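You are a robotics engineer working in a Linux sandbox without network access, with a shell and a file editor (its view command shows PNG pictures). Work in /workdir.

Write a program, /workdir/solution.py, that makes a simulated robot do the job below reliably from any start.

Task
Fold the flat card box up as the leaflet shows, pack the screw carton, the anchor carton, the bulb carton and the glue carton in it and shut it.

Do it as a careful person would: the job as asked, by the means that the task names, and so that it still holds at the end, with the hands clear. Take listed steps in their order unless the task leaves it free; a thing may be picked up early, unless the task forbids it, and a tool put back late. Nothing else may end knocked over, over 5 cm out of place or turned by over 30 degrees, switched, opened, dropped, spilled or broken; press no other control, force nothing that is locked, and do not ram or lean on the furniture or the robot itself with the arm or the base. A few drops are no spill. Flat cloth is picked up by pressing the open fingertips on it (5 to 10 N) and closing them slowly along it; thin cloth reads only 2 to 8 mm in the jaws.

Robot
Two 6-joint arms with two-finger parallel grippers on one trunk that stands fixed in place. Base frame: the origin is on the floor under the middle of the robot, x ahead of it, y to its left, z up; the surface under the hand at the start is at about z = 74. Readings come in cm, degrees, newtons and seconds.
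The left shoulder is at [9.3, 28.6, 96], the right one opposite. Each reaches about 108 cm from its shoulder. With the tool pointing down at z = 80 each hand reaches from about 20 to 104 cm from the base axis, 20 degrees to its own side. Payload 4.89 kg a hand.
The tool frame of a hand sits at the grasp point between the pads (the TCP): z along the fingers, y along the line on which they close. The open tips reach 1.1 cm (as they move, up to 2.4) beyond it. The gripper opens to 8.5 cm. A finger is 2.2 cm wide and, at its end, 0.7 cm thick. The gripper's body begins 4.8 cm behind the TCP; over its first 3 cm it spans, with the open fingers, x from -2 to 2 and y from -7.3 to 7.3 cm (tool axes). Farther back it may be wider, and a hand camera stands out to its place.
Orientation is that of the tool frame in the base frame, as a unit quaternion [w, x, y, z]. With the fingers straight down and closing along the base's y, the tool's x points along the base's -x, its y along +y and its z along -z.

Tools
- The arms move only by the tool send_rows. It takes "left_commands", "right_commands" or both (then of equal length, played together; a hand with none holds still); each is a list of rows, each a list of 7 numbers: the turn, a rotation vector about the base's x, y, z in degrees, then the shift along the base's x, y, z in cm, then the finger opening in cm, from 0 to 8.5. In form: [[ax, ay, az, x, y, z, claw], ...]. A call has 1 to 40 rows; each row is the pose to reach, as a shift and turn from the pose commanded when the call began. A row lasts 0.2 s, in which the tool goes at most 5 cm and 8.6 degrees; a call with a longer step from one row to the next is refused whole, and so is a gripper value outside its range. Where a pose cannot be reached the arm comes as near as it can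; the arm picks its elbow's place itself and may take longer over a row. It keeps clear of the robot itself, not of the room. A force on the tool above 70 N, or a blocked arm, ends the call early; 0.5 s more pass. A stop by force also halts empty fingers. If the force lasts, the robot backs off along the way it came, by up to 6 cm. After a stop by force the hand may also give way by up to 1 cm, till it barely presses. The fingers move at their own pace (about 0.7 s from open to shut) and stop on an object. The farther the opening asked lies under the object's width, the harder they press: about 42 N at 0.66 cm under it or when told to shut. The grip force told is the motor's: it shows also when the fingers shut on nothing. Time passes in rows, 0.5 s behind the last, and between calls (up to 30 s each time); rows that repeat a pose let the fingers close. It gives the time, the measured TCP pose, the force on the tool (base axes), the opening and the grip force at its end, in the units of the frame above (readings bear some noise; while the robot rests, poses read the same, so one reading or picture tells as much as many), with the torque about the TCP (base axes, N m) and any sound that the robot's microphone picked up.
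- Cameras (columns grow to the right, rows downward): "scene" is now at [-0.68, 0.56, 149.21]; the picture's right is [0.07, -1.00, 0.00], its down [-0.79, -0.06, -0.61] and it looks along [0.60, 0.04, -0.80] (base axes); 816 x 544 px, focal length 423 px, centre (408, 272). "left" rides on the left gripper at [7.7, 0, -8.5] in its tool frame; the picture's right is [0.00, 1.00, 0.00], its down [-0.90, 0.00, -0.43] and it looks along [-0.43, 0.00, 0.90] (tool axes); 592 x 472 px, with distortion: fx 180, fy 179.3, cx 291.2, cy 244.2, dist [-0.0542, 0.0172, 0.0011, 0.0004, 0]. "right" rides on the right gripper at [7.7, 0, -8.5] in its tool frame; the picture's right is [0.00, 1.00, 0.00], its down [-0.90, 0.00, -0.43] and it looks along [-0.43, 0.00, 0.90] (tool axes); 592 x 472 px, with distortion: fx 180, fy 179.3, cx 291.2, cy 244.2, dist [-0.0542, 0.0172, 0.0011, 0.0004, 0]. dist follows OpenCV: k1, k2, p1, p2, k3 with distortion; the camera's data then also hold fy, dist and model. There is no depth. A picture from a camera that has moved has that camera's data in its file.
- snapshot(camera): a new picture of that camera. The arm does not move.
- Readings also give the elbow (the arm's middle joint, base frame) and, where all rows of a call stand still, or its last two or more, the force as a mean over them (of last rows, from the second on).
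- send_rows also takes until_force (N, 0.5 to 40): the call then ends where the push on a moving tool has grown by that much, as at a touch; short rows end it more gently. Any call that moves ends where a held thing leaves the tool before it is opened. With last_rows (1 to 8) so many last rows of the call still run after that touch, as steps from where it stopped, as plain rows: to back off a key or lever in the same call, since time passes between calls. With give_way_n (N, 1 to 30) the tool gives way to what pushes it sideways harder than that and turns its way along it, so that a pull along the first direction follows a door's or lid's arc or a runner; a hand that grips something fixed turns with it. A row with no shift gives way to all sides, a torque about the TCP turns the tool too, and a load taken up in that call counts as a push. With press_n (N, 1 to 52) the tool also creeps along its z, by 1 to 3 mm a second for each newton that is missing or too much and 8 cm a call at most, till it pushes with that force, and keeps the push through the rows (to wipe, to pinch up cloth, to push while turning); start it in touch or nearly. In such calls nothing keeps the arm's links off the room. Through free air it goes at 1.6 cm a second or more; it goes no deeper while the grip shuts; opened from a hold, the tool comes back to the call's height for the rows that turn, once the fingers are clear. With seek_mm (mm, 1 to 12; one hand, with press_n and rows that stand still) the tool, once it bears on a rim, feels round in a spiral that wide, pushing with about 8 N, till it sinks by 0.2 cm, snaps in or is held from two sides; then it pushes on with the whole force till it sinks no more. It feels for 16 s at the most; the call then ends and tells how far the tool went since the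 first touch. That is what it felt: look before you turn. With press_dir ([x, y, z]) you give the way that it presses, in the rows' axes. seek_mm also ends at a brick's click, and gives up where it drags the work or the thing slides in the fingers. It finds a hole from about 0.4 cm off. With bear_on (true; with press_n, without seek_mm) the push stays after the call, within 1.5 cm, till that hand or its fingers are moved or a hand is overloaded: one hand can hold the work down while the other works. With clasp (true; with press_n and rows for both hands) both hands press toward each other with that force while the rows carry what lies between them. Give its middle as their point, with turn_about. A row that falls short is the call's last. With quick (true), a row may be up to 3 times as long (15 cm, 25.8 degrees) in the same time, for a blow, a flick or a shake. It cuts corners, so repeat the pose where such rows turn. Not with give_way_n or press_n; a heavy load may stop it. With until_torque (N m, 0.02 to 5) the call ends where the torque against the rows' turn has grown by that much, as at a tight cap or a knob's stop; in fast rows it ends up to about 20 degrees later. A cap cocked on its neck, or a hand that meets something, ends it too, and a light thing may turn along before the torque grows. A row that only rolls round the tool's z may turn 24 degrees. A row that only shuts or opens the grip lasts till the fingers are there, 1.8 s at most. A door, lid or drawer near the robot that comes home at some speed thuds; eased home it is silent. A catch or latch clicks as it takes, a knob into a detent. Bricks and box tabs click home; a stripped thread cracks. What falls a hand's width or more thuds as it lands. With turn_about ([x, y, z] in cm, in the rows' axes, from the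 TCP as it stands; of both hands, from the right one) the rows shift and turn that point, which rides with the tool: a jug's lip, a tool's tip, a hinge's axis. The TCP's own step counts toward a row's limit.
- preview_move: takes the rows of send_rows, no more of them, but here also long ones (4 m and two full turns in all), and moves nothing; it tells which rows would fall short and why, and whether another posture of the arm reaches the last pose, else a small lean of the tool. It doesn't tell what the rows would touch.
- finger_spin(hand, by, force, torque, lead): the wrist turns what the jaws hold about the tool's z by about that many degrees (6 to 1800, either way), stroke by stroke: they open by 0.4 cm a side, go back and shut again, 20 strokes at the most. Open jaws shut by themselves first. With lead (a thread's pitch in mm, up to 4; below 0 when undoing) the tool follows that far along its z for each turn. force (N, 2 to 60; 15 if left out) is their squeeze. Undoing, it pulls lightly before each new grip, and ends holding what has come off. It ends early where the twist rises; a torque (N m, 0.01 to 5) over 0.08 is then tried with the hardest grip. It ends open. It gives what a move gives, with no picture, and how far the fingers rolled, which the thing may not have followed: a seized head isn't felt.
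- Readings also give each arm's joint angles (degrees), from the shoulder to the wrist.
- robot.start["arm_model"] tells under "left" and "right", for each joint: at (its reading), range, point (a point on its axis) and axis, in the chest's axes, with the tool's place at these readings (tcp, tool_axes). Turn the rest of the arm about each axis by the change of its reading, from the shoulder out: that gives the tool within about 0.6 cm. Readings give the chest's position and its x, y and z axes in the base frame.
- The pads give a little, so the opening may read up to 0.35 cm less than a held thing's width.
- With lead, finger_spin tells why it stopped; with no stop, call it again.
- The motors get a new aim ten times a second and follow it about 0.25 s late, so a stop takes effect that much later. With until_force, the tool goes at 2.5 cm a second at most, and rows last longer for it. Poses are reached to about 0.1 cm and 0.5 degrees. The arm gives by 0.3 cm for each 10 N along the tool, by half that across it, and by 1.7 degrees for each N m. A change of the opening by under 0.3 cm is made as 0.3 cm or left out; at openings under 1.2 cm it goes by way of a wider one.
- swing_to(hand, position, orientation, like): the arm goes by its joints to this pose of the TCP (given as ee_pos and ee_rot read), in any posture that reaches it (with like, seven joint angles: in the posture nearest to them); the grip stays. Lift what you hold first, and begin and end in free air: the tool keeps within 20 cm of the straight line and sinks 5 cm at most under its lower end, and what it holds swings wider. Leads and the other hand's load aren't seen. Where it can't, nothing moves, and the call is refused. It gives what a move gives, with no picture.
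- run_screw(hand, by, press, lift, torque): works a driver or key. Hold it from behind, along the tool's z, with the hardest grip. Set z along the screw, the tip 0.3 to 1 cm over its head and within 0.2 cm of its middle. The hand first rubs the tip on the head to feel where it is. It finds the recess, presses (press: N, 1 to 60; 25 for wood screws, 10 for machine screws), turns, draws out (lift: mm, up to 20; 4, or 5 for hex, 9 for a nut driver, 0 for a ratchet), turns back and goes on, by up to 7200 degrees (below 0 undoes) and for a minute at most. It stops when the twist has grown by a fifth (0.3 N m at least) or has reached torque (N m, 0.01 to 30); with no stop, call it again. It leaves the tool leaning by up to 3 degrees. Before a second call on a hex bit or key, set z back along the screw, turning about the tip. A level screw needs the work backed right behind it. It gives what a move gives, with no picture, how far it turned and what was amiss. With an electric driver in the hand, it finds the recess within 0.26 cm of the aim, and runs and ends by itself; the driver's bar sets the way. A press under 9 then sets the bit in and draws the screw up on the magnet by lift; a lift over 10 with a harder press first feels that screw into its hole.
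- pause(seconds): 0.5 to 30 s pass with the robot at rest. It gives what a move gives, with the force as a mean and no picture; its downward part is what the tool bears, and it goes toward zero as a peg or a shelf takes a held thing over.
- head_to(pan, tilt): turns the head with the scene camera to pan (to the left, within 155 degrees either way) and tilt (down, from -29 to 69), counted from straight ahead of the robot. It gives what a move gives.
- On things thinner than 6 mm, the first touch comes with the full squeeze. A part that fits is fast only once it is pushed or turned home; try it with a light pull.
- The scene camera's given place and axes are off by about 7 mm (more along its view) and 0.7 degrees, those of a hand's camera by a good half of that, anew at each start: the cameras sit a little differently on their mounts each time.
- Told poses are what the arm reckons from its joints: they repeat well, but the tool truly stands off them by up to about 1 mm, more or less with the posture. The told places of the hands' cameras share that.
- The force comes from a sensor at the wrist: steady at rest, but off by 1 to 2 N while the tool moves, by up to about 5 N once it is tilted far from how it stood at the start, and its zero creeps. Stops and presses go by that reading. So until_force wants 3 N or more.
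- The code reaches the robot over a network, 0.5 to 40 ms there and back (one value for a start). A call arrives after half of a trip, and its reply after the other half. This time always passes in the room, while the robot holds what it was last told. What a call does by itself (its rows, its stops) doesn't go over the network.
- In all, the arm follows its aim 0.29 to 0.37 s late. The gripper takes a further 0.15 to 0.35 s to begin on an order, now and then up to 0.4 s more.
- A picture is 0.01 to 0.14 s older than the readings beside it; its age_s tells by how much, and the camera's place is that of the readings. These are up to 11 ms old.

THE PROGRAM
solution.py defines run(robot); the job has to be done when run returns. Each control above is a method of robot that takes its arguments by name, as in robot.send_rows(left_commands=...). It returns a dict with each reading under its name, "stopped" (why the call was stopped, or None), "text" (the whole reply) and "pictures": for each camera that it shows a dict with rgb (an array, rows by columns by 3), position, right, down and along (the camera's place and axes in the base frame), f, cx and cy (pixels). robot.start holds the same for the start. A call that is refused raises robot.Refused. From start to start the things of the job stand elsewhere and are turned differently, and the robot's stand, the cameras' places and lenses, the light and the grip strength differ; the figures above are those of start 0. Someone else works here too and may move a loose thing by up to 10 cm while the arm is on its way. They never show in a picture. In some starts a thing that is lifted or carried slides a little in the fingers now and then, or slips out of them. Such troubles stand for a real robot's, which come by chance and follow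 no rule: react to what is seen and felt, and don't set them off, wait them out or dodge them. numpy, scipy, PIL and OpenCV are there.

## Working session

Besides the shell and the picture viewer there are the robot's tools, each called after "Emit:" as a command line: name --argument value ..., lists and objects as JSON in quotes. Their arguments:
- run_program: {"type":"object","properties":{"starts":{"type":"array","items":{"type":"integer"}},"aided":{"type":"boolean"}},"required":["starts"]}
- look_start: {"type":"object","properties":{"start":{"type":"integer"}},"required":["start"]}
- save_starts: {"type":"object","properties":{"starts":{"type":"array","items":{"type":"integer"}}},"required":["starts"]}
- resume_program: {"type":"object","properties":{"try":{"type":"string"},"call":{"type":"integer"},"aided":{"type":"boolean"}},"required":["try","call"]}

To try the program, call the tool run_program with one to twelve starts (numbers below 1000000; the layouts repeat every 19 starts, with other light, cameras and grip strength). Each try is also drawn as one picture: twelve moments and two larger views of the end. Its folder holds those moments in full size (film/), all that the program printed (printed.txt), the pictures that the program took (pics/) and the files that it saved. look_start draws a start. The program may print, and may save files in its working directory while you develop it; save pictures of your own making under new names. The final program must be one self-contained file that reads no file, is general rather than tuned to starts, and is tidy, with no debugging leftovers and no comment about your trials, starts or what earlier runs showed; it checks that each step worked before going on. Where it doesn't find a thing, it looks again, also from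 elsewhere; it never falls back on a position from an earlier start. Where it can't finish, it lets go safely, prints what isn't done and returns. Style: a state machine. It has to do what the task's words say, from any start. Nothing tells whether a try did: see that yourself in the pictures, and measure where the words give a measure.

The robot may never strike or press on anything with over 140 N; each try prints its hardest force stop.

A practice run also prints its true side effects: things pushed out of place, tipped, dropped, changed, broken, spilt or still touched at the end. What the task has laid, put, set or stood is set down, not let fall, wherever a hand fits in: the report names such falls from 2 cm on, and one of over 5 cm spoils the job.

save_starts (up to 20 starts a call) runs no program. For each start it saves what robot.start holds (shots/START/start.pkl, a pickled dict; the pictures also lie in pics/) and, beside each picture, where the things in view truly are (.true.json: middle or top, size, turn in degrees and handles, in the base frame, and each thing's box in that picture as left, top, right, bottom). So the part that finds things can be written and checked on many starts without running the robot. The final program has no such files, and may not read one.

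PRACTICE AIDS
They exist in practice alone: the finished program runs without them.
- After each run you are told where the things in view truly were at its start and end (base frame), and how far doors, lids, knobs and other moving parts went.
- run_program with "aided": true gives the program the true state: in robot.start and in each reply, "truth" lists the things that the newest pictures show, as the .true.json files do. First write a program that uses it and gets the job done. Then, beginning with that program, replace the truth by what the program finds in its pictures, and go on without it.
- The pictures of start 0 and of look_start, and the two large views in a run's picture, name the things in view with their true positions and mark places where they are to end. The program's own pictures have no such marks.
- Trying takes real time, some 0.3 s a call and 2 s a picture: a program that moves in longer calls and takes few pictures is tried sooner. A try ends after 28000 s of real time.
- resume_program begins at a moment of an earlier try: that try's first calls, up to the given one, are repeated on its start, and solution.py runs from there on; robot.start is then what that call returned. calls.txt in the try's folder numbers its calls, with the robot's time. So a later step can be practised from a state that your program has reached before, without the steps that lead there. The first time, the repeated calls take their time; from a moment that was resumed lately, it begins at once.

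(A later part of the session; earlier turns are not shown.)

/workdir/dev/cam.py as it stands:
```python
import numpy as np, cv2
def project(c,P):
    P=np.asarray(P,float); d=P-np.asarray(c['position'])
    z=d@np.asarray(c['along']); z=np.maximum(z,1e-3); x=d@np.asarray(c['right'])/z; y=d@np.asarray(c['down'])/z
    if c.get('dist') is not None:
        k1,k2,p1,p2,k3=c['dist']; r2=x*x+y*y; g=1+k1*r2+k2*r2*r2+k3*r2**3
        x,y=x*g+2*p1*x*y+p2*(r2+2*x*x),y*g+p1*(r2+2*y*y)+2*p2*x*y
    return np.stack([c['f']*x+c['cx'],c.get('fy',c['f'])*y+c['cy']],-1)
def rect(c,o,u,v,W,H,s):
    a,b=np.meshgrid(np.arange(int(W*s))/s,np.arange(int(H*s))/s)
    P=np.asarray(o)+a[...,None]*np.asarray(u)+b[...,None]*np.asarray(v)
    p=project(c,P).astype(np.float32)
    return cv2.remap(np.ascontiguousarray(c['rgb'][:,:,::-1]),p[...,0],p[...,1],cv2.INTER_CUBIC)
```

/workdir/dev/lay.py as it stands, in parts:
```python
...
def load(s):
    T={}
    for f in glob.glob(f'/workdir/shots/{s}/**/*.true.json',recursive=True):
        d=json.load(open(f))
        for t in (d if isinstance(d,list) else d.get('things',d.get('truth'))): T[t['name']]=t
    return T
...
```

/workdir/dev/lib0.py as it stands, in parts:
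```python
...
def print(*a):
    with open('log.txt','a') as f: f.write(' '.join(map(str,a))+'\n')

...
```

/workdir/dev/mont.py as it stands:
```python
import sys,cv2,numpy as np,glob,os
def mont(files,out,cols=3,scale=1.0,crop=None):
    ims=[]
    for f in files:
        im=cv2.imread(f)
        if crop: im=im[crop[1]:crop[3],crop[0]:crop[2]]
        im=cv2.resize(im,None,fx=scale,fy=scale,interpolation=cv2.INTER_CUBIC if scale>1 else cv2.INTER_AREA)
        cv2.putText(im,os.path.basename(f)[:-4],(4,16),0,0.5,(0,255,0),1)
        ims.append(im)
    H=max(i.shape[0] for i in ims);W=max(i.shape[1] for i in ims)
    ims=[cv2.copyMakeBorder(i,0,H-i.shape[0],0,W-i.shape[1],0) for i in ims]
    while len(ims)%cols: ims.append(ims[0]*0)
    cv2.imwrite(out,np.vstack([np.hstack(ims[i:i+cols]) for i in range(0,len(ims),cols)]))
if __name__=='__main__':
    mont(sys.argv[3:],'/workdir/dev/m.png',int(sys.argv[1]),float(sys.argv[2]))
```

View /workdir/dev/m.png

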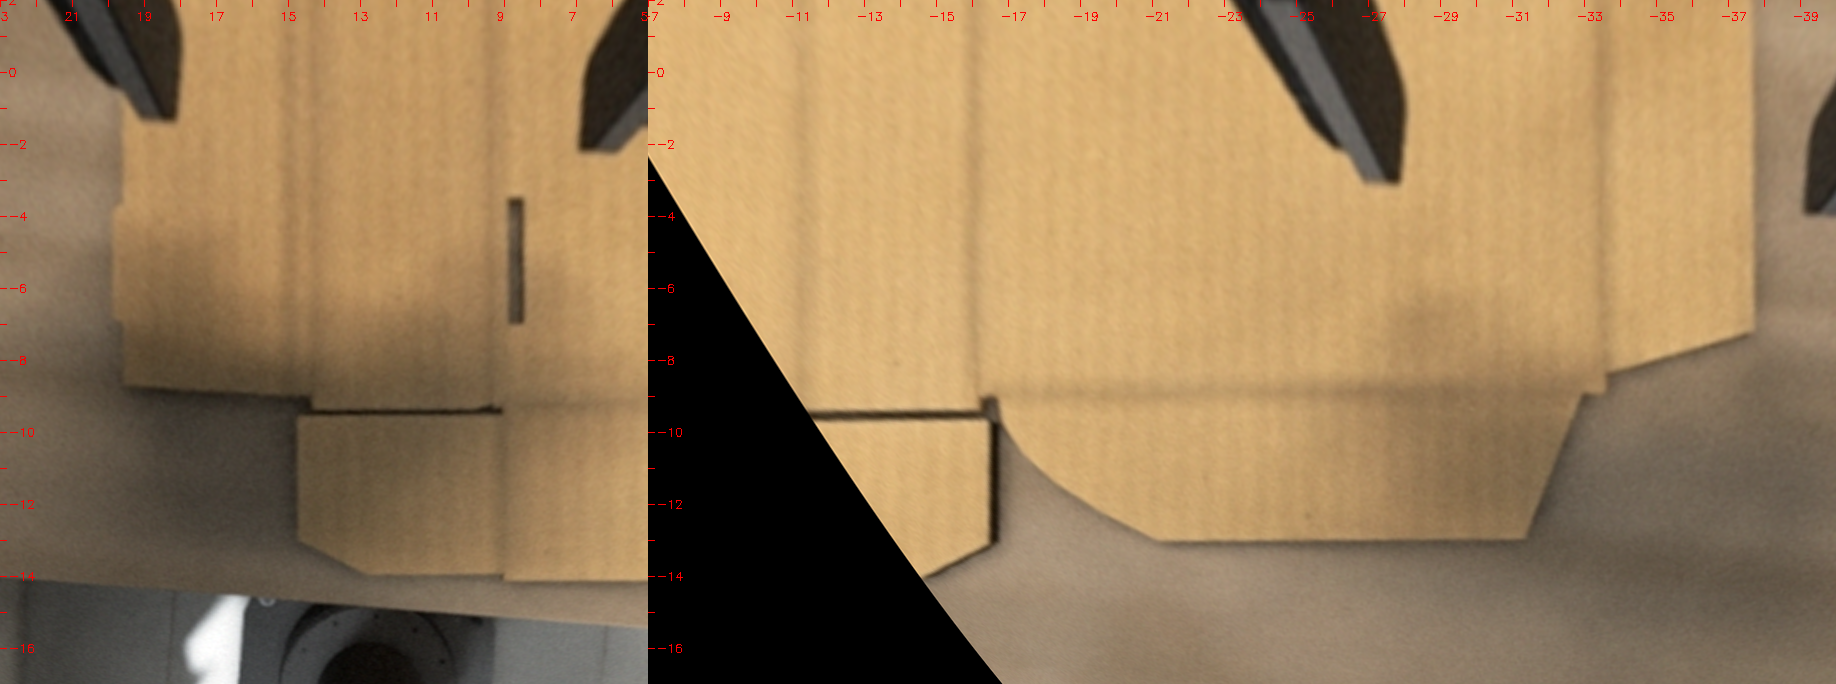

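```bash
mkdir -p /workdir/dev/src; cd /workdir/dev; python - <<'E'
import pickle,cv2,numpy as np
from cam import *
from lay import *
for s in range(19):
    T=load(s); S=pickle.load(open(f'../shots/{s}/start.pkl','rb')); b=T['flat card box']; a=np.radians(b['yaw']-180)
    U=np.array([np.cos(a),np.sin(a),0]); V=np.array([-U[1],U[0],0]); o=np.array(b['centre']); out=f'{s:2d}'
    for c in ('scene','right'):
        p=S['pictures'][c]; im=cv2.GaussianBlur(p['rgb'].astype(np.float32),(0,0),0.8)+4
        for pts in ([(u,v) for u in range(-12,13) for v in range(-14,14)],[(u,v) for u in range(-8,9) for v in range(-45,-39)]):
            q=project(p,[o+U*u+V*v for u,v in pts]).round().astype(int); px=im[q[:,1].clip(0,im.shape[0]-1),q[:,0].clip(0,im.shape[1]-1)]
            w=np.log(px[:,0]/px[:,2]); g=np.log(px[:,1]/px[:,2]); out+=f' | w{np.median(w):.2f}±{1.5*np.median(abs(w-np.median(w))):.3f} g{np.median(g):.2f} L{np.median(px.mean(1)):.0f}'
    print(out)
E
ls ../runs/022_start0/pics/*.png ../runs/024_start0/pics/*.png ../runs/026_start0/pics/*.png ../runs/027_start0/pics/*.png ../runs/032_start0/pics/*.png| sed 's/..\/runs\///;s/_start0.pics//' | tr '\n' ' '
```

```text
 0 | w0.60±0.034 g0.38 L166 | w0.37±0.019 g0.20 L152 | w0.61±0.034 g0.40 L156 | w0.39±0.020 g0.23 L137
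 1 | w0.52±0.017 g0.36 L155 | w0.32±0.020 g0.19 L108 | w0.52±0.013 g0.35 L162 | w0.32±0.029 g0.18 L115
 2 | w0.50±0.018 g0.34 L154 | w0.30±0.015 g0.17 L112 | w0.54±0.021 g0.35 L144 | w0.36±0.013 g0.19 L104
 3 | w0.52±0.020 g0.33 L162 | w0.31±0.235 g0.16 L65 | w0.44±0.016 g0.31 L172 | w-0.04±0.003 g0.00 L141
 4 | w0.48±0.023 g0.34 L189 | w0.33±0.016 g0.19 L136 | w0.45±0.019 g0.32 L177 | w0.30±0.016 g0.18 L127
 5 | w0.53±0.018 g0.36 L169 | w0.34±0.017 g0.19 L130 | w0.58±0.022 g0.37 L154 | w0.39±0.021 g0.22 L118
 6 | w0.57±0.020 g0.36 L132 | w0.27±0.143 g0.15 L118 | w0.55±0.022 g0.35 L157 | w0.56±0.000 g0.36 L143
 7 | w0.53±0.016 g0.34 L159 | w0.31±0.017 g0.17 L132 | w0.49±0.015 g0.33 L160 | w0.50±0.025 g0.33 L148
 8 | w0.48±0.015 g0.33 L160 | w0.28±0.250 g0.17 L77 | w0.56±0.013 g0.37 L155 | w0.07±0.007 g0.05 L133
 9 | w0.45±0.023 g0.30 L172 | w0.26±0.022 g0.15 L146 | w0.44±0.020 g0.30 L159 | w0.26±0.019 g0.15 L131
10 | w0.59±0.014 g0.38 L157 | w0.37±0.016 g0.21 L116 | w0.69±0.014 g0.42 L153 | w0.48±0.014 g0.26 L110
11 | w0.49±0.017 g0.32 L173 | w0.30±0.018 g0.17 L136 | w0.49±0.016 g0.33 L179 | w0.31±0.018 g0.18 L137
12 | w0.55±0.017 g0.36 L161 | w0.32±0.017 g0.19 L126 | w0.46±0.016 g0.32 L164 | w0.24±0.018 g0.15 L122
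13 | w0.49±0.015 g0.34 L162 | w0.31±0.029 g0.19 L139 | w0.51±0.015 g0.32 L167 | w0.33±0.021 g0.16 L134
14 | w0.44±0.026 g0.29 L167 | w0.25±0.018 g0.13 L141 | w0.41±0.025 g0.29 L167 | w0.24±0.018 g0.14 L136
15 | w0.56±0.015 g0.37 L150 | w0.35±0.021 g0.20 L123 | w0.60±0.015 g0.39 L158 | w0.40±0.020 g0.23 L129
16 | w0.54±0.016 g0.36 L157 | w0.35±0.019 g0.21 L141 | w0.54±0.018 g0.37 L138 | w0.37±0.028 g0.23 L115
17 | w0.59±0.018 g0.38 L179 | w0.40±0.016 g0.22 L136 | w0.52±0.013 g0.36 L153 | w0.34±0.014 g0.20 L114
18 | w0.56±0.014 g0.37 L175 | w0.12±0.154 g0.07 L164 | w0.54±0.014 g0.36 L180 | w0.33±0.000 g0.18 L141
022/000_left.png 022/000_right.png 022/000_scene.png 022/016_right.png 022/019_right.png 022/023_left.png 022/036_right.png 022/039_right.png 022/043_left.png 022/048_right.png 022/052_left.png 022/055_left.png 022/060_left.png 022/063_left.png 022/071_left.png 022/074_left.png 022/076_left.png 022/078_left.png 022/081_left.png 022/083_left.png 022/085_left.png 022/088_left.png 024/049_right.png 024/053_left.png 024/056_left.png 024/061_left.png 024/064_left.png 024/072_left.png 024/075_left.png 024/077_left.png 024/079_left.png 024/082_left.png 024/084_left.png 024/086_left.png 024/089_left.png 026/105_left.png 026/107_left.png 026/110_left.png 026/112_left.png 026/114_left.png 026/116_left.png 026/117_scene.png 027/119_scene.png 027/126_right.png 027/130_right.png 027/134_right.png 027/137_right.png 027/152_right.png 027/155_right.png 027/158_left.png 027/169_right.png 027/172_right.png 027/175_left.png 027/178_left.png 027/188_right.png 027/189_scene.png 032/205_scene.png 032/207_right.png 032/209_right.png 032/210_left.png 032/212_right.png 032/213_left.png 032/216_right.png 032/217_left.png 032/222_left.png 032/224_right.png 032/225_left.png 032/227_right.png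 032/228_left.png 032/229_scene.png 032/231_right.png 032/232_left.png 032/233_scene.png 032/235_right.png 032/236_left.png 032/237_scene.png 
```

```bash
cd /workdir/dev; r=../runs; python mont.py 3 1 $r/022_start0/pics/043_left.png $r/024_start0/pics/049_right.png $r/024_start0/pics/064_left.png $r/024_start0/pics/089_left.png $r/026_start0/pics/116_left.png $r/027_start0/pics/137_right.png $r/027_start0/pics/175_left.png $r/032_start0/pics/217_left.png $r/033_start0/pics/282_left.png; cp m.png m2.png; python - <<'E'
from mont import *
r='../runs/'
mont([r+'026_start0/pics/117_scene.png',r+'027_start0/pics/189_scene.png',r+'032_start0/pics/229_scene.png',r+'033_start0/pics/283_scene.png'],'m.png',2,2.2,(300,150,680,400))
E
```

```text
(no output)
```

View /workdir/dev/m2.png

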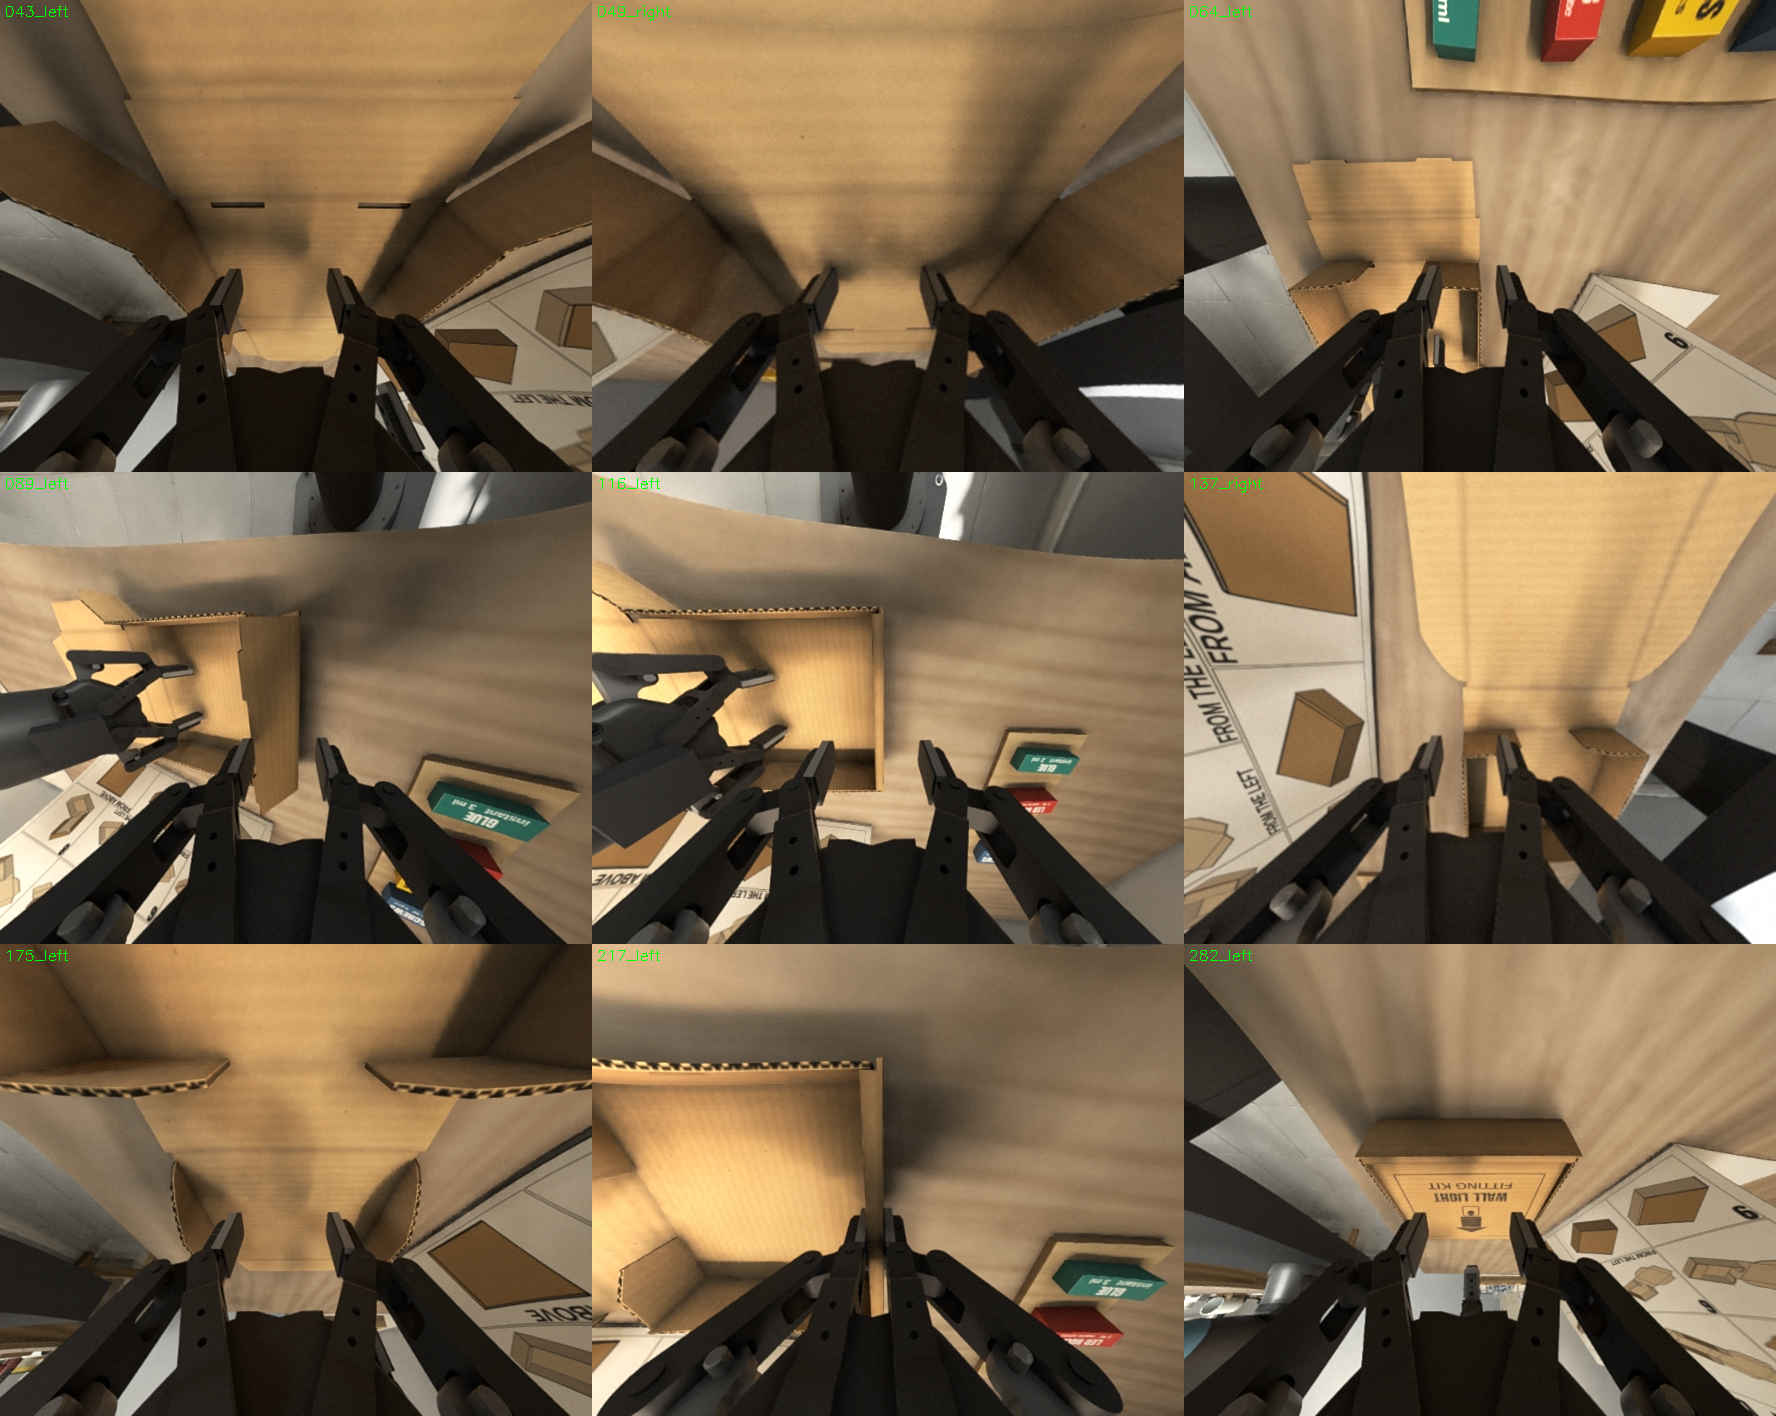

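View /workdir/dev/m.png

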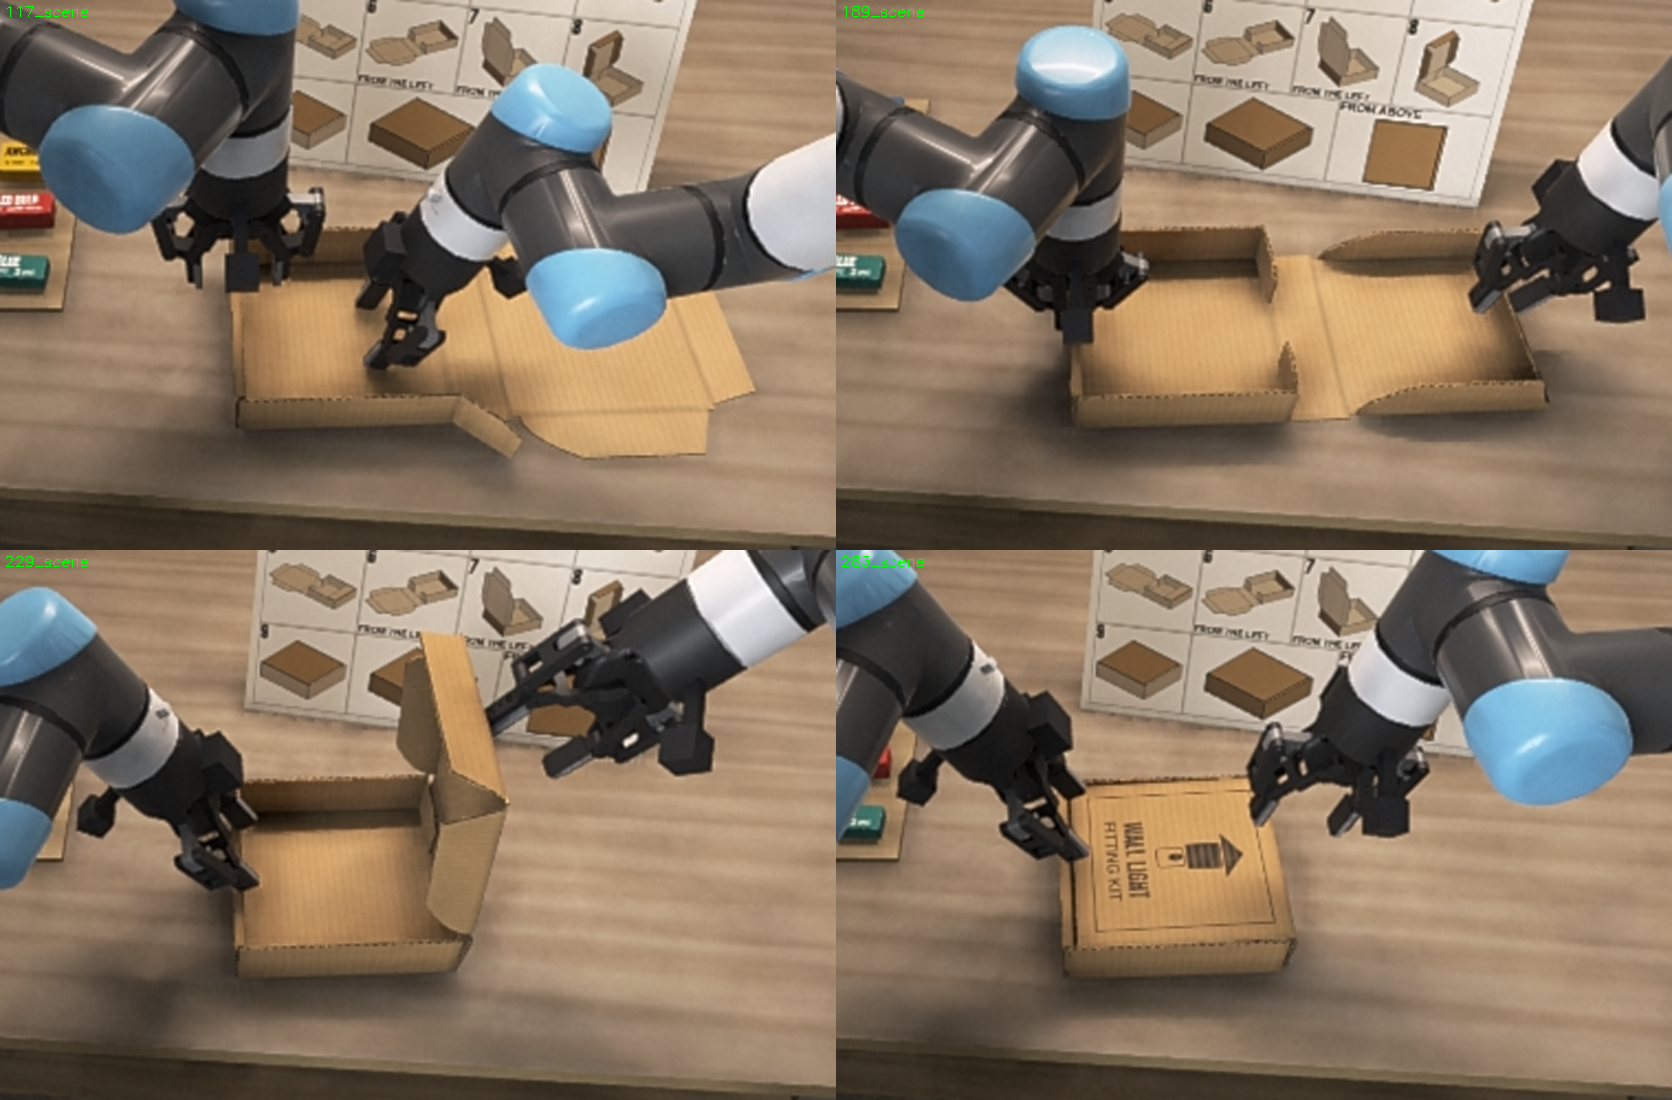

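```bash
cd /workdir/dev; python - <<'E'
import pickle
P=pickle.load(open('../runs/002_start0/pics.pkl','rb'))
for i in (5,7,9): print({k:v for k,v in P[i].items() if k!='rgb'})
S=pickle.load(open(f'../shots/3/start.pkl','rb'))
for c,p in S['pictures'].items(): print(c,{k:v for k,v in p.items() if k!='rgb'},p['rgb'].shape)
print(S['text'][:1500])
for s in range(19):
    S=pickle.load(open(f'../shots/{s}/start.pkl','rb')); print([(p['f'],p.get('dist',[0,0])[:2],p['rgb'].shape[1]) for p in S['pictures'].values()])
E
cat ../runs/026_start0/solution.py | sed -n '/^def run/,$p'; cat ../runs/026_start0/log.txt;  cat ../runs/032_start0/log.txt; cat ../runs/031_start0/log.txt | head -5
```

```text
{'position': array([36.3 ,  7.97, 87.39]), 'right': array([-4.0e-04,  1.0e+00,  1.1e-03]), 'down': array([ 9.016e-01, -1.000e-04,  4.326e-01]), 'along': array([ 0.4326,  0.0012, -0.9016]), 'f': 180.0, 'cx': 291.2, 'cy': 244.2, 'fy': 179.3, 'dist': array([-0.0542,  0.0172,  0.0011,  0.0004,  0.    ]), 'model': 'radial', 'age_s': 0.04}
{'position': array([ 38.31, -38.03,  87.43]), 'right': array([-1.e-04,  1.e+00,  1.e-03]), 'down': array([ 9.014e-01, -3.000e-04,  4.330e-01]), 'along': array([ 0.433 ,  0.001 , -0.9014]), 'f': 180.0, 'cx': 291.2, 'cy': 244.2, 'fy': 179.3, 'dist': array([-0.0542,  0.0172,  0.0011,  0.0004,  0.    ]), 'model': 'radial', 'age_s': 0.048}
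{'position': array([ 58.85,  -6.27, 101.27]), 'right': array([-0.7151, -0.3932, -0.5779]), 'down': array([-0.0732,  0.8644, -0.4975]), 'along': array([ 0.6952, -0.3134, -0.6469]), 'f': 180.0, 'cx': 291.2, 'cy': 244.2, 'fy': 179.3, 'dist': array([-0.0542,  0.0172,  0.0011,  0.0004,  0.    ]), 'model': 'radial', 'age_s': 0.034}
scene {'position': array([ -0.8 ,  -0.36, 149.04]), 'right': array([-0.0458, -0.9989,  0.    ]), 'down': array([-0.8072,  0.037 , -0.5891]), 'along': array([ 0.5884, -0.027 , -0.8081]), 'f': 362.8, 'cx': 408.0, 'cy': 272.0, 'age_s': 0.027} (544, 816, 3)
right {'position': array([ 51.68, -14.06, 114.91]), 'right': array([-3.e-04,  1.e+00,  2.e-04]), 'down': array([9.030e-01, 1.000e-04, 4.295e-01]), 'along': array([ 4.295e-01,  4.000e-04, -9.030e-01]), 'f': 180.0, 'cx': 291.2, 'cy': 244.2, 'fy': 179.3, 'dist': array([-0.0542,  0.0172,  0.0011,  0.0004,  0.    ]), 'model': 'radial', 'age_s': 0.018} (472, 592, 3)
left {'position': array([ 47.19,  27.83, 113.43]), 'right': array([-0.0015,  1.    , -0.0011]), 'down': array([0.9026, 0.0018, 0.4305]), 'along': array([ 4.305e-01, -4.000e-04, -9.026e-01]), 'f': 180.0, 'cx': 291.2, 'cy': 244.2, 'fy': 179.3, 'dist': array([-0.0542,  0.0172,  0.0011,  0.0004,  0.    ]), 'model': 'radial', 'age_s': 0.022} (472, 592, 3)
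clock: 0.0
left_ee_pos: [54.86, 27.89, 104.97]
left_ee_rot: [0.001, -0.001, 1.0, -0.001]
left_ft_force: [0.0, 0.0, 0.0]
left_moment: [0.0, 0.0, 0.0]
left_width: 8.53
left_grip_force: 0.0
left_joint angles: [0.8, 1.3, 0.0, 102.5, 103.8, 89.9, 0.9]
left_elbow: [6.9, 41.3, 138.51]
right_ee_pos: [59.36, -14.02, 106.46]
right_ee_rot: [0.0, 0.0, 1.0, 0.0]
right_ft_force: [0.0, 0.0, 0.0]
right_moment: [0.0, 0.0, 0.0]
right_width: 8.53
right_grip_force: 0.0
right_joint angles: [14.8, 13.8, 0.0, 86.0, 99.7, 90.0, 14.8]
right_elbow: [15.61, -38.7, 137.3]
chest position: [0.0, 0.0, 95.99]
chest axes: [[1.0, 0.0, 0.0], [0.0, 1.0, 0.0], [0.0, 0.0, 1.0]]
head pan, tilt: [-2.6, 53.9]
[(423.1, [0, 0], 816), (180.0, array([-0.0542,  0.0172]), 592), (180.0, array([-0.0542,  0.0172]), 592)]
[(334.4, [0, 0], 816), (180.0, array([-0.0542,  0.0172]), 592), (180.0, array([-0.0542,  0.0172]), 592)]
[(407.3, [0, 0], 816), (180.0, array([-0.0542,  0.0172]), 592), (180.0, array([-0.0542,  0.0172]), 592)]
[(362.8, [0, 0], 816), (180.0, array([-0.0542,  0.0172]), 592), (180.0, array([-0.0542,  0.0172]), 592)]
[(325.8, [0, 0], 816), (180.0, array([-0.0542,  0.0172]), 592), (180.0, array([-0.0542,  0.0172]), 592)]
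[(388.2, [0, 0], 816), (180.0, array([-0.0542,  0.0172]), 592), (180.0, array([-0.0542,  0.0172]), 592)]
[(317.0, [0, 0], 816), (180.0, array([-0.0542,  0.0172]), 592), (180.0, array([-0.0542,  0.0172]), 592)]
[(353.1, [0, 0], 816), (180.0, array([-0.0542,  0.0172]), 592), (180.0, array([-0.0542,  0.0172]), 592)]
[(321.9, [0, 0], 816), (180.0, array([-0.0542,  0.0172]), 592), (180.0, array([-0.0542,  0.0172]), 592)]
[(353.7, [0, 0], 816), (180.0, array([-0.0542,  0.0172]), 592), (180.0, array([-0.0542,  0.0172]), 592)]
[(313.0, [0, 0], 816), (180.0, array([-0.0542,  0.0172]), 592), (180.0, array([-0.0542,  0.0172]), 592)]
[(345.6, [0, 0], 816), (180.0, array([-0.0542,  0.0172]), 592), (180.0, array([-0.0542,  0.0172]), 592)]
[(423.7, [0, 0], 816), (180.0, array([-0.0542,  0.0172]), 592), (180.0, array([-0.0542,  0.0172]), 592)]
[(405.2, [0, 0], 816), (180.0, array([-0.0542,  0.0172]), 592), (180.0, array([-0.0542,  0.0172]), 592)]
[(416.5, [0, 0], 816), (180.0, array([-0.0542,  0.0172]), 592), (180.0, array([-0.0542,  0.0172]), 592)]
[(346.7, [0, 0], 816), (180.0, array([-0.0542,  0.0172]), 592), (180.0, array([-0.0542,  0.0172]), 592)]
[(307.0, [0, 0], 816), (180.0, array([-0.0542,  0.0172]), 592), (180.0, array([-0.0542,  0.0172]), 592)]
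[(304.8, [0, 0], 816), (180.0, array([-0.0542,  0.0172]), 592), (180.0, array([-0.0542,  0.0172]), 592)]
[(370.8, [0, 0], 816), (180.0, array([-0.0542,  0.0172]), 592), (180.0, array([-0.0542,  0.0172]), 592)]
def run(robot):
    g=Rig(robot); g.setframe([48.68,-5.18,74],5.5); r=down(-X)
    S=lambda t:g.say(f'{t} w{g.rep["left_width"]} g{g.rep["left_grip_force"]}',['left'])
    g.go(left=g.P((0,9.05,2.05),r,1.3),hold=3); S('a')
    g.go(left=g.P((0,9.25,2.05),r,0),hold=5); S('b')
    g.go(left=g.P((0,9.3,1.5),r,0),hold=5); S('c')
    g.go(left=g.rel('left',(0,0,0),3),hold=3); S('open')
    g.go(left=g.rel('left',(0,0,8),6),hold=3); g.say('rest',['left','scene'])
a w1.8 g24.1 #2 t=155 L(0.03,8.98,2.01)F(0.3,-1.7,6.4) R(0.07,-2.94,0.60)F(-2.9,-2.4,39.4) LS=89 RS=89 LFE=90 RFE=90 LBE=-39 RBE=-39 FW=89 WT=85 IW=80 box[ 0.  -0.   0.1] y-174 t0
b w1.39 g35.7 #4 t=157 L(0.05,9.17,2.06)F(0.4,-1.2,7.1) R(0.07,-2.94,0.60)F(-3.0,-2.3,39.4) LS=89 RS=89 LFE=90 RFE=90 LBE=-39 RBE=-39 FW=89 WT=73 IW=99 box[ 0.  -0.   0.1] y-174 t0
c w0.95 g18.3 #6 t=159 L(0.06,9.37,1.91)F(-2.6,4.3,19.7) R(0.06,-2.94,0.60)F(-2.3,-2.4,38.9) LS=89 RS=89 LFE=90 RFE=90 LBE=-39 RBE=-39 FW=90 WT=78 IW=102 box[0.  0.1 0.1] y-174 t0
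open w3.04 g0.0 #8 t=161 L(0.07,9.40,1.94)F(0.2,-0.1,-0.1) R(0.08,-2.94,0.60)F(-2.9,-2.3,39.7) LS=89 RS=89 LFE=90 RFE=90 LBE=-39 RBE=-39 FW=90 WT=79 IW=100 box[0.  0.1 0.1] y-174 t0
rest #11 t=163 L(0.05,9.31,9.73)F(0.4,-0.2,-0.1) R(0.08,-2.94,0.60)F(-2.9,-2.2,39.5) LS=89 RS=89 LFE=90 RFE=90 LBE=-39 RBE=-39 FW=90 WT=79 IW=100 box[0.  0.1 0.1] y-174 t0
under #2 t=323 L(-0.04,9.41,2.18)F(-0.1,2.4,0.5) R(0.02,-31.54,2.21)F(0.5,-2.9,1.9) LS=91 RS=91 LBE=87 RBE=88 FW=90 WT=78 IW=102 BW=15 LW=93 RW=94 LF=63 box[-0.   0.1  0.2] y-174 t0
50 #5 t=326 L(-0.04,9.32,2.20)F(0.0,0.5,0.2) R(0.01,-24.14,15.68)F(-0.1,0.0,1.0) LS=91 RS=91 LBE=88 RBE=88 FW=90 WT=78 IW=102 BW=44 LID=8 LW=93 RW=94 LF=63 box[ 0.  -0.   0.3] y-174 t1
up #8 t=333 L(-0.04,9.31,2.19)F(-0.2,0.8,-0.3) R(0.01,-6.31,20.14)F(0.6,-0.7,1.2) LS=91 RS=91 LBE=90 RBE=90 FW=90 WT=78 IW=102 BW=90 LID=15 LW=93 RW=94 LF=63 box[ 0.  -0.   0.3] y-174 t1
rest #11 t=336 L(-0.04,9.32,2.18)F(-0.1,-0.2,-0.3) R(-0.02,-28.82,10.08)F(0.3,0.5,1.2) LS=91 RS=91 LBE=87 RBE=88 FW=90 WT=78 IW=103 BW=37 LID=2 LW=93 RW=94 LF=63 box[-0.   0.   0.2] y-174 t0
   ! 345.4 ['heard: click, click']
hold #16 t=345 L(0.04,8.31,5.93)F(-2.4,0.5,23.9) R(-0.05,-28.82,10.11)F(0.3,0.7,1.1) LS=91 RS=91 LBE=87 RBE=88 FW=90 WT=86 BW=37 LID=2 LW=93 RW=94 LF=63 box[-0.   0.   0.2] y-174 t0
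behind #19 t=350 L(0.03,8.30,5.90)F(-2.2,-0.3,23.8) R(-0.03,-31.13,8.60)F(0.2,-0.0,2.1) LS=91 RS=91 LBE=87 RBE=88 FW=89 WT=90 BW=37 LID=2 LW=93 RW=94 LF=63 box[-0.   0.   0.2] y-174 t0
vert #23 t=353 L(0.05,8.32,5.88)F(-2.3,0.5,24.1) R(-0.11,-12.47,19.39)F(0.2,-0.0,1.6) LS=91 RS=91 LBE=89 RBE=89 FW=90 WT=90 BW=85 LID=9 LW=93 RW=94 LF=63 box[ 0.  -0.   0.2] y-174 t0
45 #27 t=355 L(0.03,8.31,5.87)F(-2.3,0.6,24.1) R(-0.05,-7.64,8.13)F(0.7,-0.3,3.7) LS=91 RS=91 LBE=90 RBE=90 FW=90 WT=92 BW=90 LID=43 LW=93 RW=94 LF=63 box[ 0.  -0.   0.1] y-174 t0
27 #31 t=356 L(0.03,8.31,5.88)F(-2.4,0.5,24.0) R(0.03,-7.27,5.91)F(1.7,-1.5,3.8) LS=91 RS=91 LBE=90 RBE=90 FW=90 WT=92 BW=90 LID=60 LW=93 RW=94 LF=63 box[ 0.  -0.   0.1] y-174 t0
in 0.27 #3 t=306 L(-0.03,9.36,2.18)F(0.1,1.2,0.4) R(-0.04,-33.70,2.60)F(0.1,-0.8,1.3) LS=91 RS=91 LFE=90 FW=90 WT=78 IW=102 LW=93 RW=94 LF=75 box[-0.   0.   0.2] y-174 t0
up 0.27 #6 t=312 L(-0.01,9.35,2.17)F(-0.6,1.1,-0.1) R(-0.06,-18.22,23.56)F(0.5,-1.5,-1.4) LS=91 RS=91 LBE=88 RBE=88 FW=90 WT=78 IW=102 BW=54 LID=14 LW=93 RW=94 LF=52 box[ 0.  -0.   0.2] y-174 t0
rest #11 t=318 L(-0.03,9.34,2.18)F(-0.5,0.1,0.1) R(-0.07,-27.48,23.07)F(-0.0,-0.4,-1.2) LS=91 RS=91 RFE=90 LBE=87 RBE=88 FW=90 WT=78 IW=102 RW=94 LF=63 box[ 0.  -0.   0.2] y-174 t0
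   ! 327.7 ['heard: click, click']
hold #16 t=328 L(0.05,8.30,5.97)F(-0.0,2.9,14.8) R(-0.09,-27.48,23.07)F(0.3,-0.4,-1.1) LS=91 RS=91 RFE=90 LBE=87 RBE=88 FW=90 WT=81 IW=98 RW=94 LF=63 box[ 0.  -0.   0.1] y-174 t0
```

```bash
cd /workdir/dev/src; cat > a_model.py <<'E'
"""Folds the flat card box up, packs the four cartons in it and shuts it.

Lengths are in cm, angles in degrees, forces in newtons. The box frame has its origin on the table
under the middle of the box's floor: u points away from the robot, v from the lid to the front wall.
"""
from collections import namedtuple

import cv2
import numpy as np
from scipy import ndimage, optimize
from scipy.spatial.transform import Rotation

X, Y, Z = np.eye(3)
TABLE = 74.0
NEAR, FAR = -1, 1


class Trouble(Exception):
    """A step did not work out."""


def sin(angle):
    return np.sin(np.radians(angle))


def cos(angle):
    return np.cos(np.radians(angle))


def about(axis, angle):
    return Rotation.from_rotvec(np.multiply(axis, angle), degrees=True)


def ramp(value, start, end):
    """0 at start, 1 at end, and level beyond them."""
    return np.clip((value - start) / (end - start), 0, 1)


def placed(points, place, height=TABLE):
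    """Points of a thing that stands at place (x, y, yaw), in the base frame."""
    c, s = cos(place[2]), sin(place[2])
    return np.asarray(points, float) @ [[c, s, 0], [-s, c, 0], [0, 0, 1]] + [place[0], place[1], height]


def along(corners, spacing):
    """Evenly spread points on a line through corners (u, v), and the line's direction at each."""
    points, ways = [], []
    corners = np.c_[corners, np.zeros(len(corners))]
    for a, b in zip(corners, corners[1:]):
        length = np.linalg.norm(b - a)
        count = int(np.ceil(length / spacing))
        points += [a + (b - a) * (k + 0.5) / count for k in range(count)]
        ways += [(b - a) / length] * count
    return np.array(points), np.array(ways)


# ---------------------------------------------------------------- the box and the goods

CARD = 0.3
Panel = namedtuple('Panel', 'parent crease out length outline')


def mirrored(*half):
    return [*half, *[(-u, v) for u, v in half[::-1]]]


def blank_panels():
    """The flat blank: each panel's parent, a point of its crease, its way out from there, its outline."""
    panels = {
        'floor': Panel(None, (0, 0), Y, 0, mirrored((9.15, 9.65), (9.15, -9.65))),
        'front wall': Panel('floor', (0, 9.65), Y, 5.1, mirrored((9.3, 14.75), (9.3, 9.65))),
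        'wall top': Panel('front wall', (0, 14.75), Y, 0.65, mirrored((8.95, 15.4), (8.95, 14.75))),
        'inner wall': Panel('wall top', (0, 15.4), Y, 4.85, mirrored(
            (3.6, 20.25), (3.7, 20.55), (6.8, 20.55), (6.9, 20.25), (8.65, 20.25), (8.95, 15.4))),
        'back wall': Panel('floor', (0, -9.65), -Y, 5.12, mirrored((9.3, -9.65), (9.3, -14.77))),
        'lid': Panel('back wall', (0, -14.77), -Y, 18.3, mirrored((8.75, -14.77), (8.75, -33.06))),
        'flap': Panel('lid', (0, -33.06), -Y, 4.25, mirrored((8.2, -33.06), (7.0, -37.3))),
    }
    for s in (NEAR, FAR):
        panels['side', s] = Panel('floor', (9.15 * s, 0), X * s, 5.15, [
            (u * s, v) for u, v in ((9.15, 9.35), (14.3, 9.35), (14.3, -9.35), (9.15, -9.35))])
        for name, end in (('front ear', 1), ('back ear', -1)):
            panels[name, s] = Panel(('side', s), (0, 9.35 * end), Y * end, 5.75, [
                (u * s, v * end) for u, v in ((9.5, 9.35), (14.15, 9.35), (14.15, 13.3), (13.2, 15.1), (9.5, 15.1))])
        panels['wing', s] = Panel('lid', (8.7 * s, 0), X * s, 4.2, [
            (u * s, v) for u, v in ((8.7, -15.3), (9.6, -15.45), (10.5, -16.1), (11.3, -17.1), (12.1, -18.4),
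                                    (12.9, -20.0), (12.9, -30.7), (8.7, -32.3))])
    return panels


PANELS = blank_panels()
EDGES = {name: along(panel.outline + panel.outline[:1], 0.7) for name, panel in PANELS.items()}
CARTONS = {'screw': (6.0, 4.0, 2.0), 'anchor': (6.0, 4.0, 2.0), 'bulb': (7.0, 2.6, 2.6), 'glue': (7.5, 2.8, 1.8)}
BOARD = (11.0, 29.0, 0.9)


def folded(folds):
    """For each panel the matrix and shift that take it from the flat blank to where these folds put it."""
    frames = {None: (np.eye(3), np.zeros(3))}
    for name, panel in PANELS.items():
        matrix, shift = frames[panel.parent]
        if folds[name]:
            pivot = np.array([*panel.crease, CARD / 2])
            turned = matrix @ about(np.cross(panel.out, Z), folds[name]).as_matrix()
            matrix, shift = turned, shift + (matrix - turned) @ pivot
        frames[name] = matrix, shift
    return frames


E
cat > b_vision.py <<'E'
# ---------------------------------------------------------------- seeing

CARD_OVER_TABLE = 0.18      # how much warmer in hue card is than the table


class View:
    """One picture, as shadow-proof hues and log brightness, with its camera."""

    def __init__(self, camera, picture):
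        self.camera, self.picture = camera, picture
        self.axes = np.array([picture[key] for key in ('right', 'down', 'along')])
        logs = np.log(cv2.GaussianBlur(np.asarray(picture['rgb'], np.float32), (0, 0), 0.6) + 4)
        self.light = logs.mean(2)
        self.red = logs[..., 0] - logs[..., 1]
        self.yellow = logs[..., 1] - logs[..., 2]
        self.warm = self.yellow + 0.4 * self.red

    def project(self, points, mount):
        """Pixels of base-frame points; mount is the camera's shift and turn from its told place."""
        p = self.picture
        q = (points - np.asarray(p['position'])) @ self.axes.T - mount[:3]
        q = q @ about(mount[3:], 1).as_matrix()
        depth = np.maximum(q[..., 2], 0.3 * np.hypot(q[..., 0], q[..., 1]) + 1e-6)
        x, y = q[..., 0] / depth, q[..., 1] / depth
        if p.get('dist') is not None:
            k1, k2, p1, p2, k3 = p['dist']
            r2 = x * x + y * y
            gain = 1 + r2 * (k1 + r2 * (k2 + r2 * k3))
            x, y = (x * gain + 2 * p1 * x * y + p2 * (r2 + 2 * x * x),
                    y * gain + 2 * p2 * x * y + p1 * (r2 + 2 * y * y))
        return np.stack([p['f'] * x + p['cx'], p.get('fy', p['f']) * y + p['cy']], -1)


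def sample(image, pixels):
    """The image's values at pixels; NaN outside it."""
    return ndimage.map_coordinates(image, [pixels[..., 1], pixels[..., 0]], float, order=1, cval=np.nan)


class Belief(dict):
    """What is known: the box's 'place', each panel's fold, and each camera's error on its mount."""

    def __init__(self):
        super().__init__({name: 0.0 for name in PANELS}, place=np.zeros(3),
                         scene=np.zeros(6), left=np.zeros(6), right=np.zeros(6))

    def edge_points(self):
        """All panels' edges in the base frame: points on the outer face, on the inner one, and a step along."""
        frames = folded(self)
        return placed(np.concatenate([
            np.array([points, points + CARD * Z, points + 0.1 * ways]) @ frames[name][0].T + frames[name][1]
            for name, (points, ways) in EDGES.items()], axis=1), self['place'])

    def silhouette(self, view, pixels=None):
        if pixels is None:
            pixels = view.project(self.edge_points(), self[view.camera])
        mask = np.zeros(view.warm.shape, np.uint8)
        ends = np.cumsum([len(points) for points, _ in EDGES.values()])
        for face in (pixels[0], pixels[1], (pixels[0] + pixels[1]) / 2):
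            for polygon in np.split(np.round(face * 8).astype(np.int32), ends[:-1]):
                cv2.fillPoly(mask, [polygon], 1, shift=3)
        return cv2.morphologyEx(mask, cv2.MORPH_CLOSE, np.ones((3, 3), np.uint8))

    def match_outline(self, view, span):
        """Pairs points of the box's silhouette with card-to-table edges up to span pixels away.

        Gives the points' faces and numbers, the edges' pixels and their normals."""
        pixels = view.project(self.edge_points(), self[view.camera])
        mask = self.silhouette(view, pixels)
        seen = view.warm[(mask > 0) & (view.warm > 0.28) & (view.light > 4.2)]
        card = np.median(seen) if seen.size else np.inf
        normal = (pixels[2] - pixels[0])[:, ::-1] * (1, -1)
        normal = np.r_[normal, -normal]
        normal /= np.linalg.norm(normal, axis=1, keepdims=True) + 1e-9
        number = np.arange(len(normal)) % pixels.shape[1]
        face = (((pixels[1] - pixels[0])[number] * normal).sum(1) > 0).astype(int)
        start = pixels[face, number]
        across = sample(mask, start[:, None] + np.array([-3, 2.5, 5])[:, None] * normal[:, None])
        rim = (across[:, 0] > 0.5) & (across[:, 1:].sum(1) < 0.3)
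        face, number, start, normal = face[rim], number[rim], start[rim], normal[rim]

        steps = np.arange(-span - 4, span + 4.1, 0.5)
        line = start[:, None] + steps[:, None] * normal[:, None]
        hue = (sample(view.warm, line) - card) / CARD_OVER_TABLE + 1
        hue[~(sample(view.light, line) > 3.75)] = np.nan
        windows = np.lib.stride_tricks.sliding_window_view(hue, 17, axis=1)
        inside, outside = windows[..., :5].mean(2), windows[..., -5:].mean(2)
        drop = windows @ np.r_[np.ones(8), 0, -np.ones(8)] / 8
        fits = (inside > 0.55) & (inside < 2.2) & (outside > -0.55) & (outside < 0.6) & (drop > 0.35)
        best = np.where(fits, drop, 0).argmax(1)
        rows = np.flatnonzero(fits.any(1) & (best > 0) & (best < drop.shape[1] - 1))
        pick = rows, best[rows]
        share = (windows[pick][:, 4:13] - outside[pick][:, None]) / (inside - outside)[pick][:, None].clip(0.3)
        offset = steps[best[rows] + 8] + (share.clip(0, 1).mean(1) - 0.5) * 4.5
        return face[rows], number[rows], start[rows] + offset[:, None] * normal[rows], normal[rows]

    def fit(self, views, doubts, spans=(12, 6, 3)):
        """Adjusts the entries named in doubts (their standard deviations) till the silhouette fits the views.

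        Gives the number of edge points that agree and the standard deviations that are left."""
        prior = np.hstack([self[key] for key in doubts])
        sigma = np.hstack(list(doubts.values()))
        cuts = np.cumsum([np.size(doubt) for doubt in doubts.values()])[:-1]

        def misses(change):
            for key, value in zip(doubts, np.split(prior + change * sigma, cuts)):
                self[key] = value if value.size > 1 else value[0]
            points = self.edge_points()
            return np.concatenate([
                ((view.project(points[face, number], self[view.camera]) - edge) * normal).sum(1)
                for view, (face, number, edge, normal) in zip(views, matches)])

        change, unit = np.zeros(len(prior)), np.eye(len(prior))
        for span in spans:
            matches = [self.match_outline(view, span) for view in views]
            miss = misses(change)
            slope = np.array([(misses(change + 0.01 * row) - miss) / 0.01 for row in unit]).T
            step = np.zeros(len(prior))
            for scale in np.geomspace(span, 0.6, 8):
                weighted = slope.T / (1 + ((miss + slope @ step) / scale) ** 2)
                spread = np.linalg.inv(weighted @ slope + unit)
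                step = -spread @ (weighted @ miss + change)
            change += step
            miss = misses(change)
        return int((abs(miss) < 1.2).sum()), dict(zip(doubts, np.split(np.sqrt(np.diag(spread)) * sigma, cuts)))


E
cd ..; cat > vt.py <<'E'
import pickle,glob,time
for f in sorted(glob.glob('/workdir/dev/src/[a-y]_*.py')): exec(compile(open(f).read(),f,'exec'))
def draw(B,v,span=3,sc=1.5):
    im=cv2.resize(np.ascontiguousarray(v.picture['rgb'][:,:,::-1]),None,fx=sc,fy=sc,interpolation=cv2.INTER_CUBIC)
    P=lambda p:tuple(((p+0.5)*sc-0.5).round().astype(int).tolist())
    for p in v.project(B.edge_points()[1],B[v.camera]): cv2.circle(im,P(p),0,(255,0,0),-1)
    for p in B.match_outline(v,span)[2]: cv2.circle(im,P(p),1,(0,255,0),-1)
    return im
def tile(ims,cols,out='/workdir/dev/m.png'):
    H=max(i.shape[0] for i in ims);W=max(i.shape[1] for i in ims)
    ims=[cv2.copyMakeBorder(i,0,H-i.shape[0],0,W-i.shape[1],0) for i in ims]
    while len(ims)%cols: ims.append(ims[0]*0)
    cv2.imwrite(out,np.vstack([np.hstack(ims[i:i+cols]) for i in range(0,len(ims),cols)]))
np.set_printoptions(precision=2,suppress=True,linewidth=200)
E
cat > t1.py <<'E'
from vt import *
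P=pickle.load(open('../runs/002_start0/pics.pkl','rb'))+pickle.load(open('../runs/003_start0/pics.pkl','rb'))
print([(i,p['position'].round().tolist()) for i,p in enumerate(P)])
V=[View('right',p) for p in P[:14]]
B=Belief(); B['place']=np.array([48.12,-4.94,4.71]); M=(.4,.4,.4,.5,.5,.5)
t=time.time(); print(B.fit(V,{'place':(1,1,2),'right':M},(14,8,4,3,3)),B['place'],B['right'],time.time()-t)
tile([draw(B,V[i],5,1) for i in (0,1,2,3,5,7)],3)
for v in V:
    f,n,e,nr=B.match_outline(v,5); m=((v.project(B.edge_points()[f,n],B[v.camera])-e)*nr).sum(1); print(len(m),m.mean().round(2),m.std().round(2),end=' | ')
E
python t1.py
```

```text
Traceback (most recent call last):
  File "/workdir/dev/t1.py", line 3, in <module>
    print([(i,p['position'].round().tolist()) for i,p in enumerate(P)])
              ~^^^^^^^^^^^^
TypeError: tuple indices must be integers or slices, not str
```

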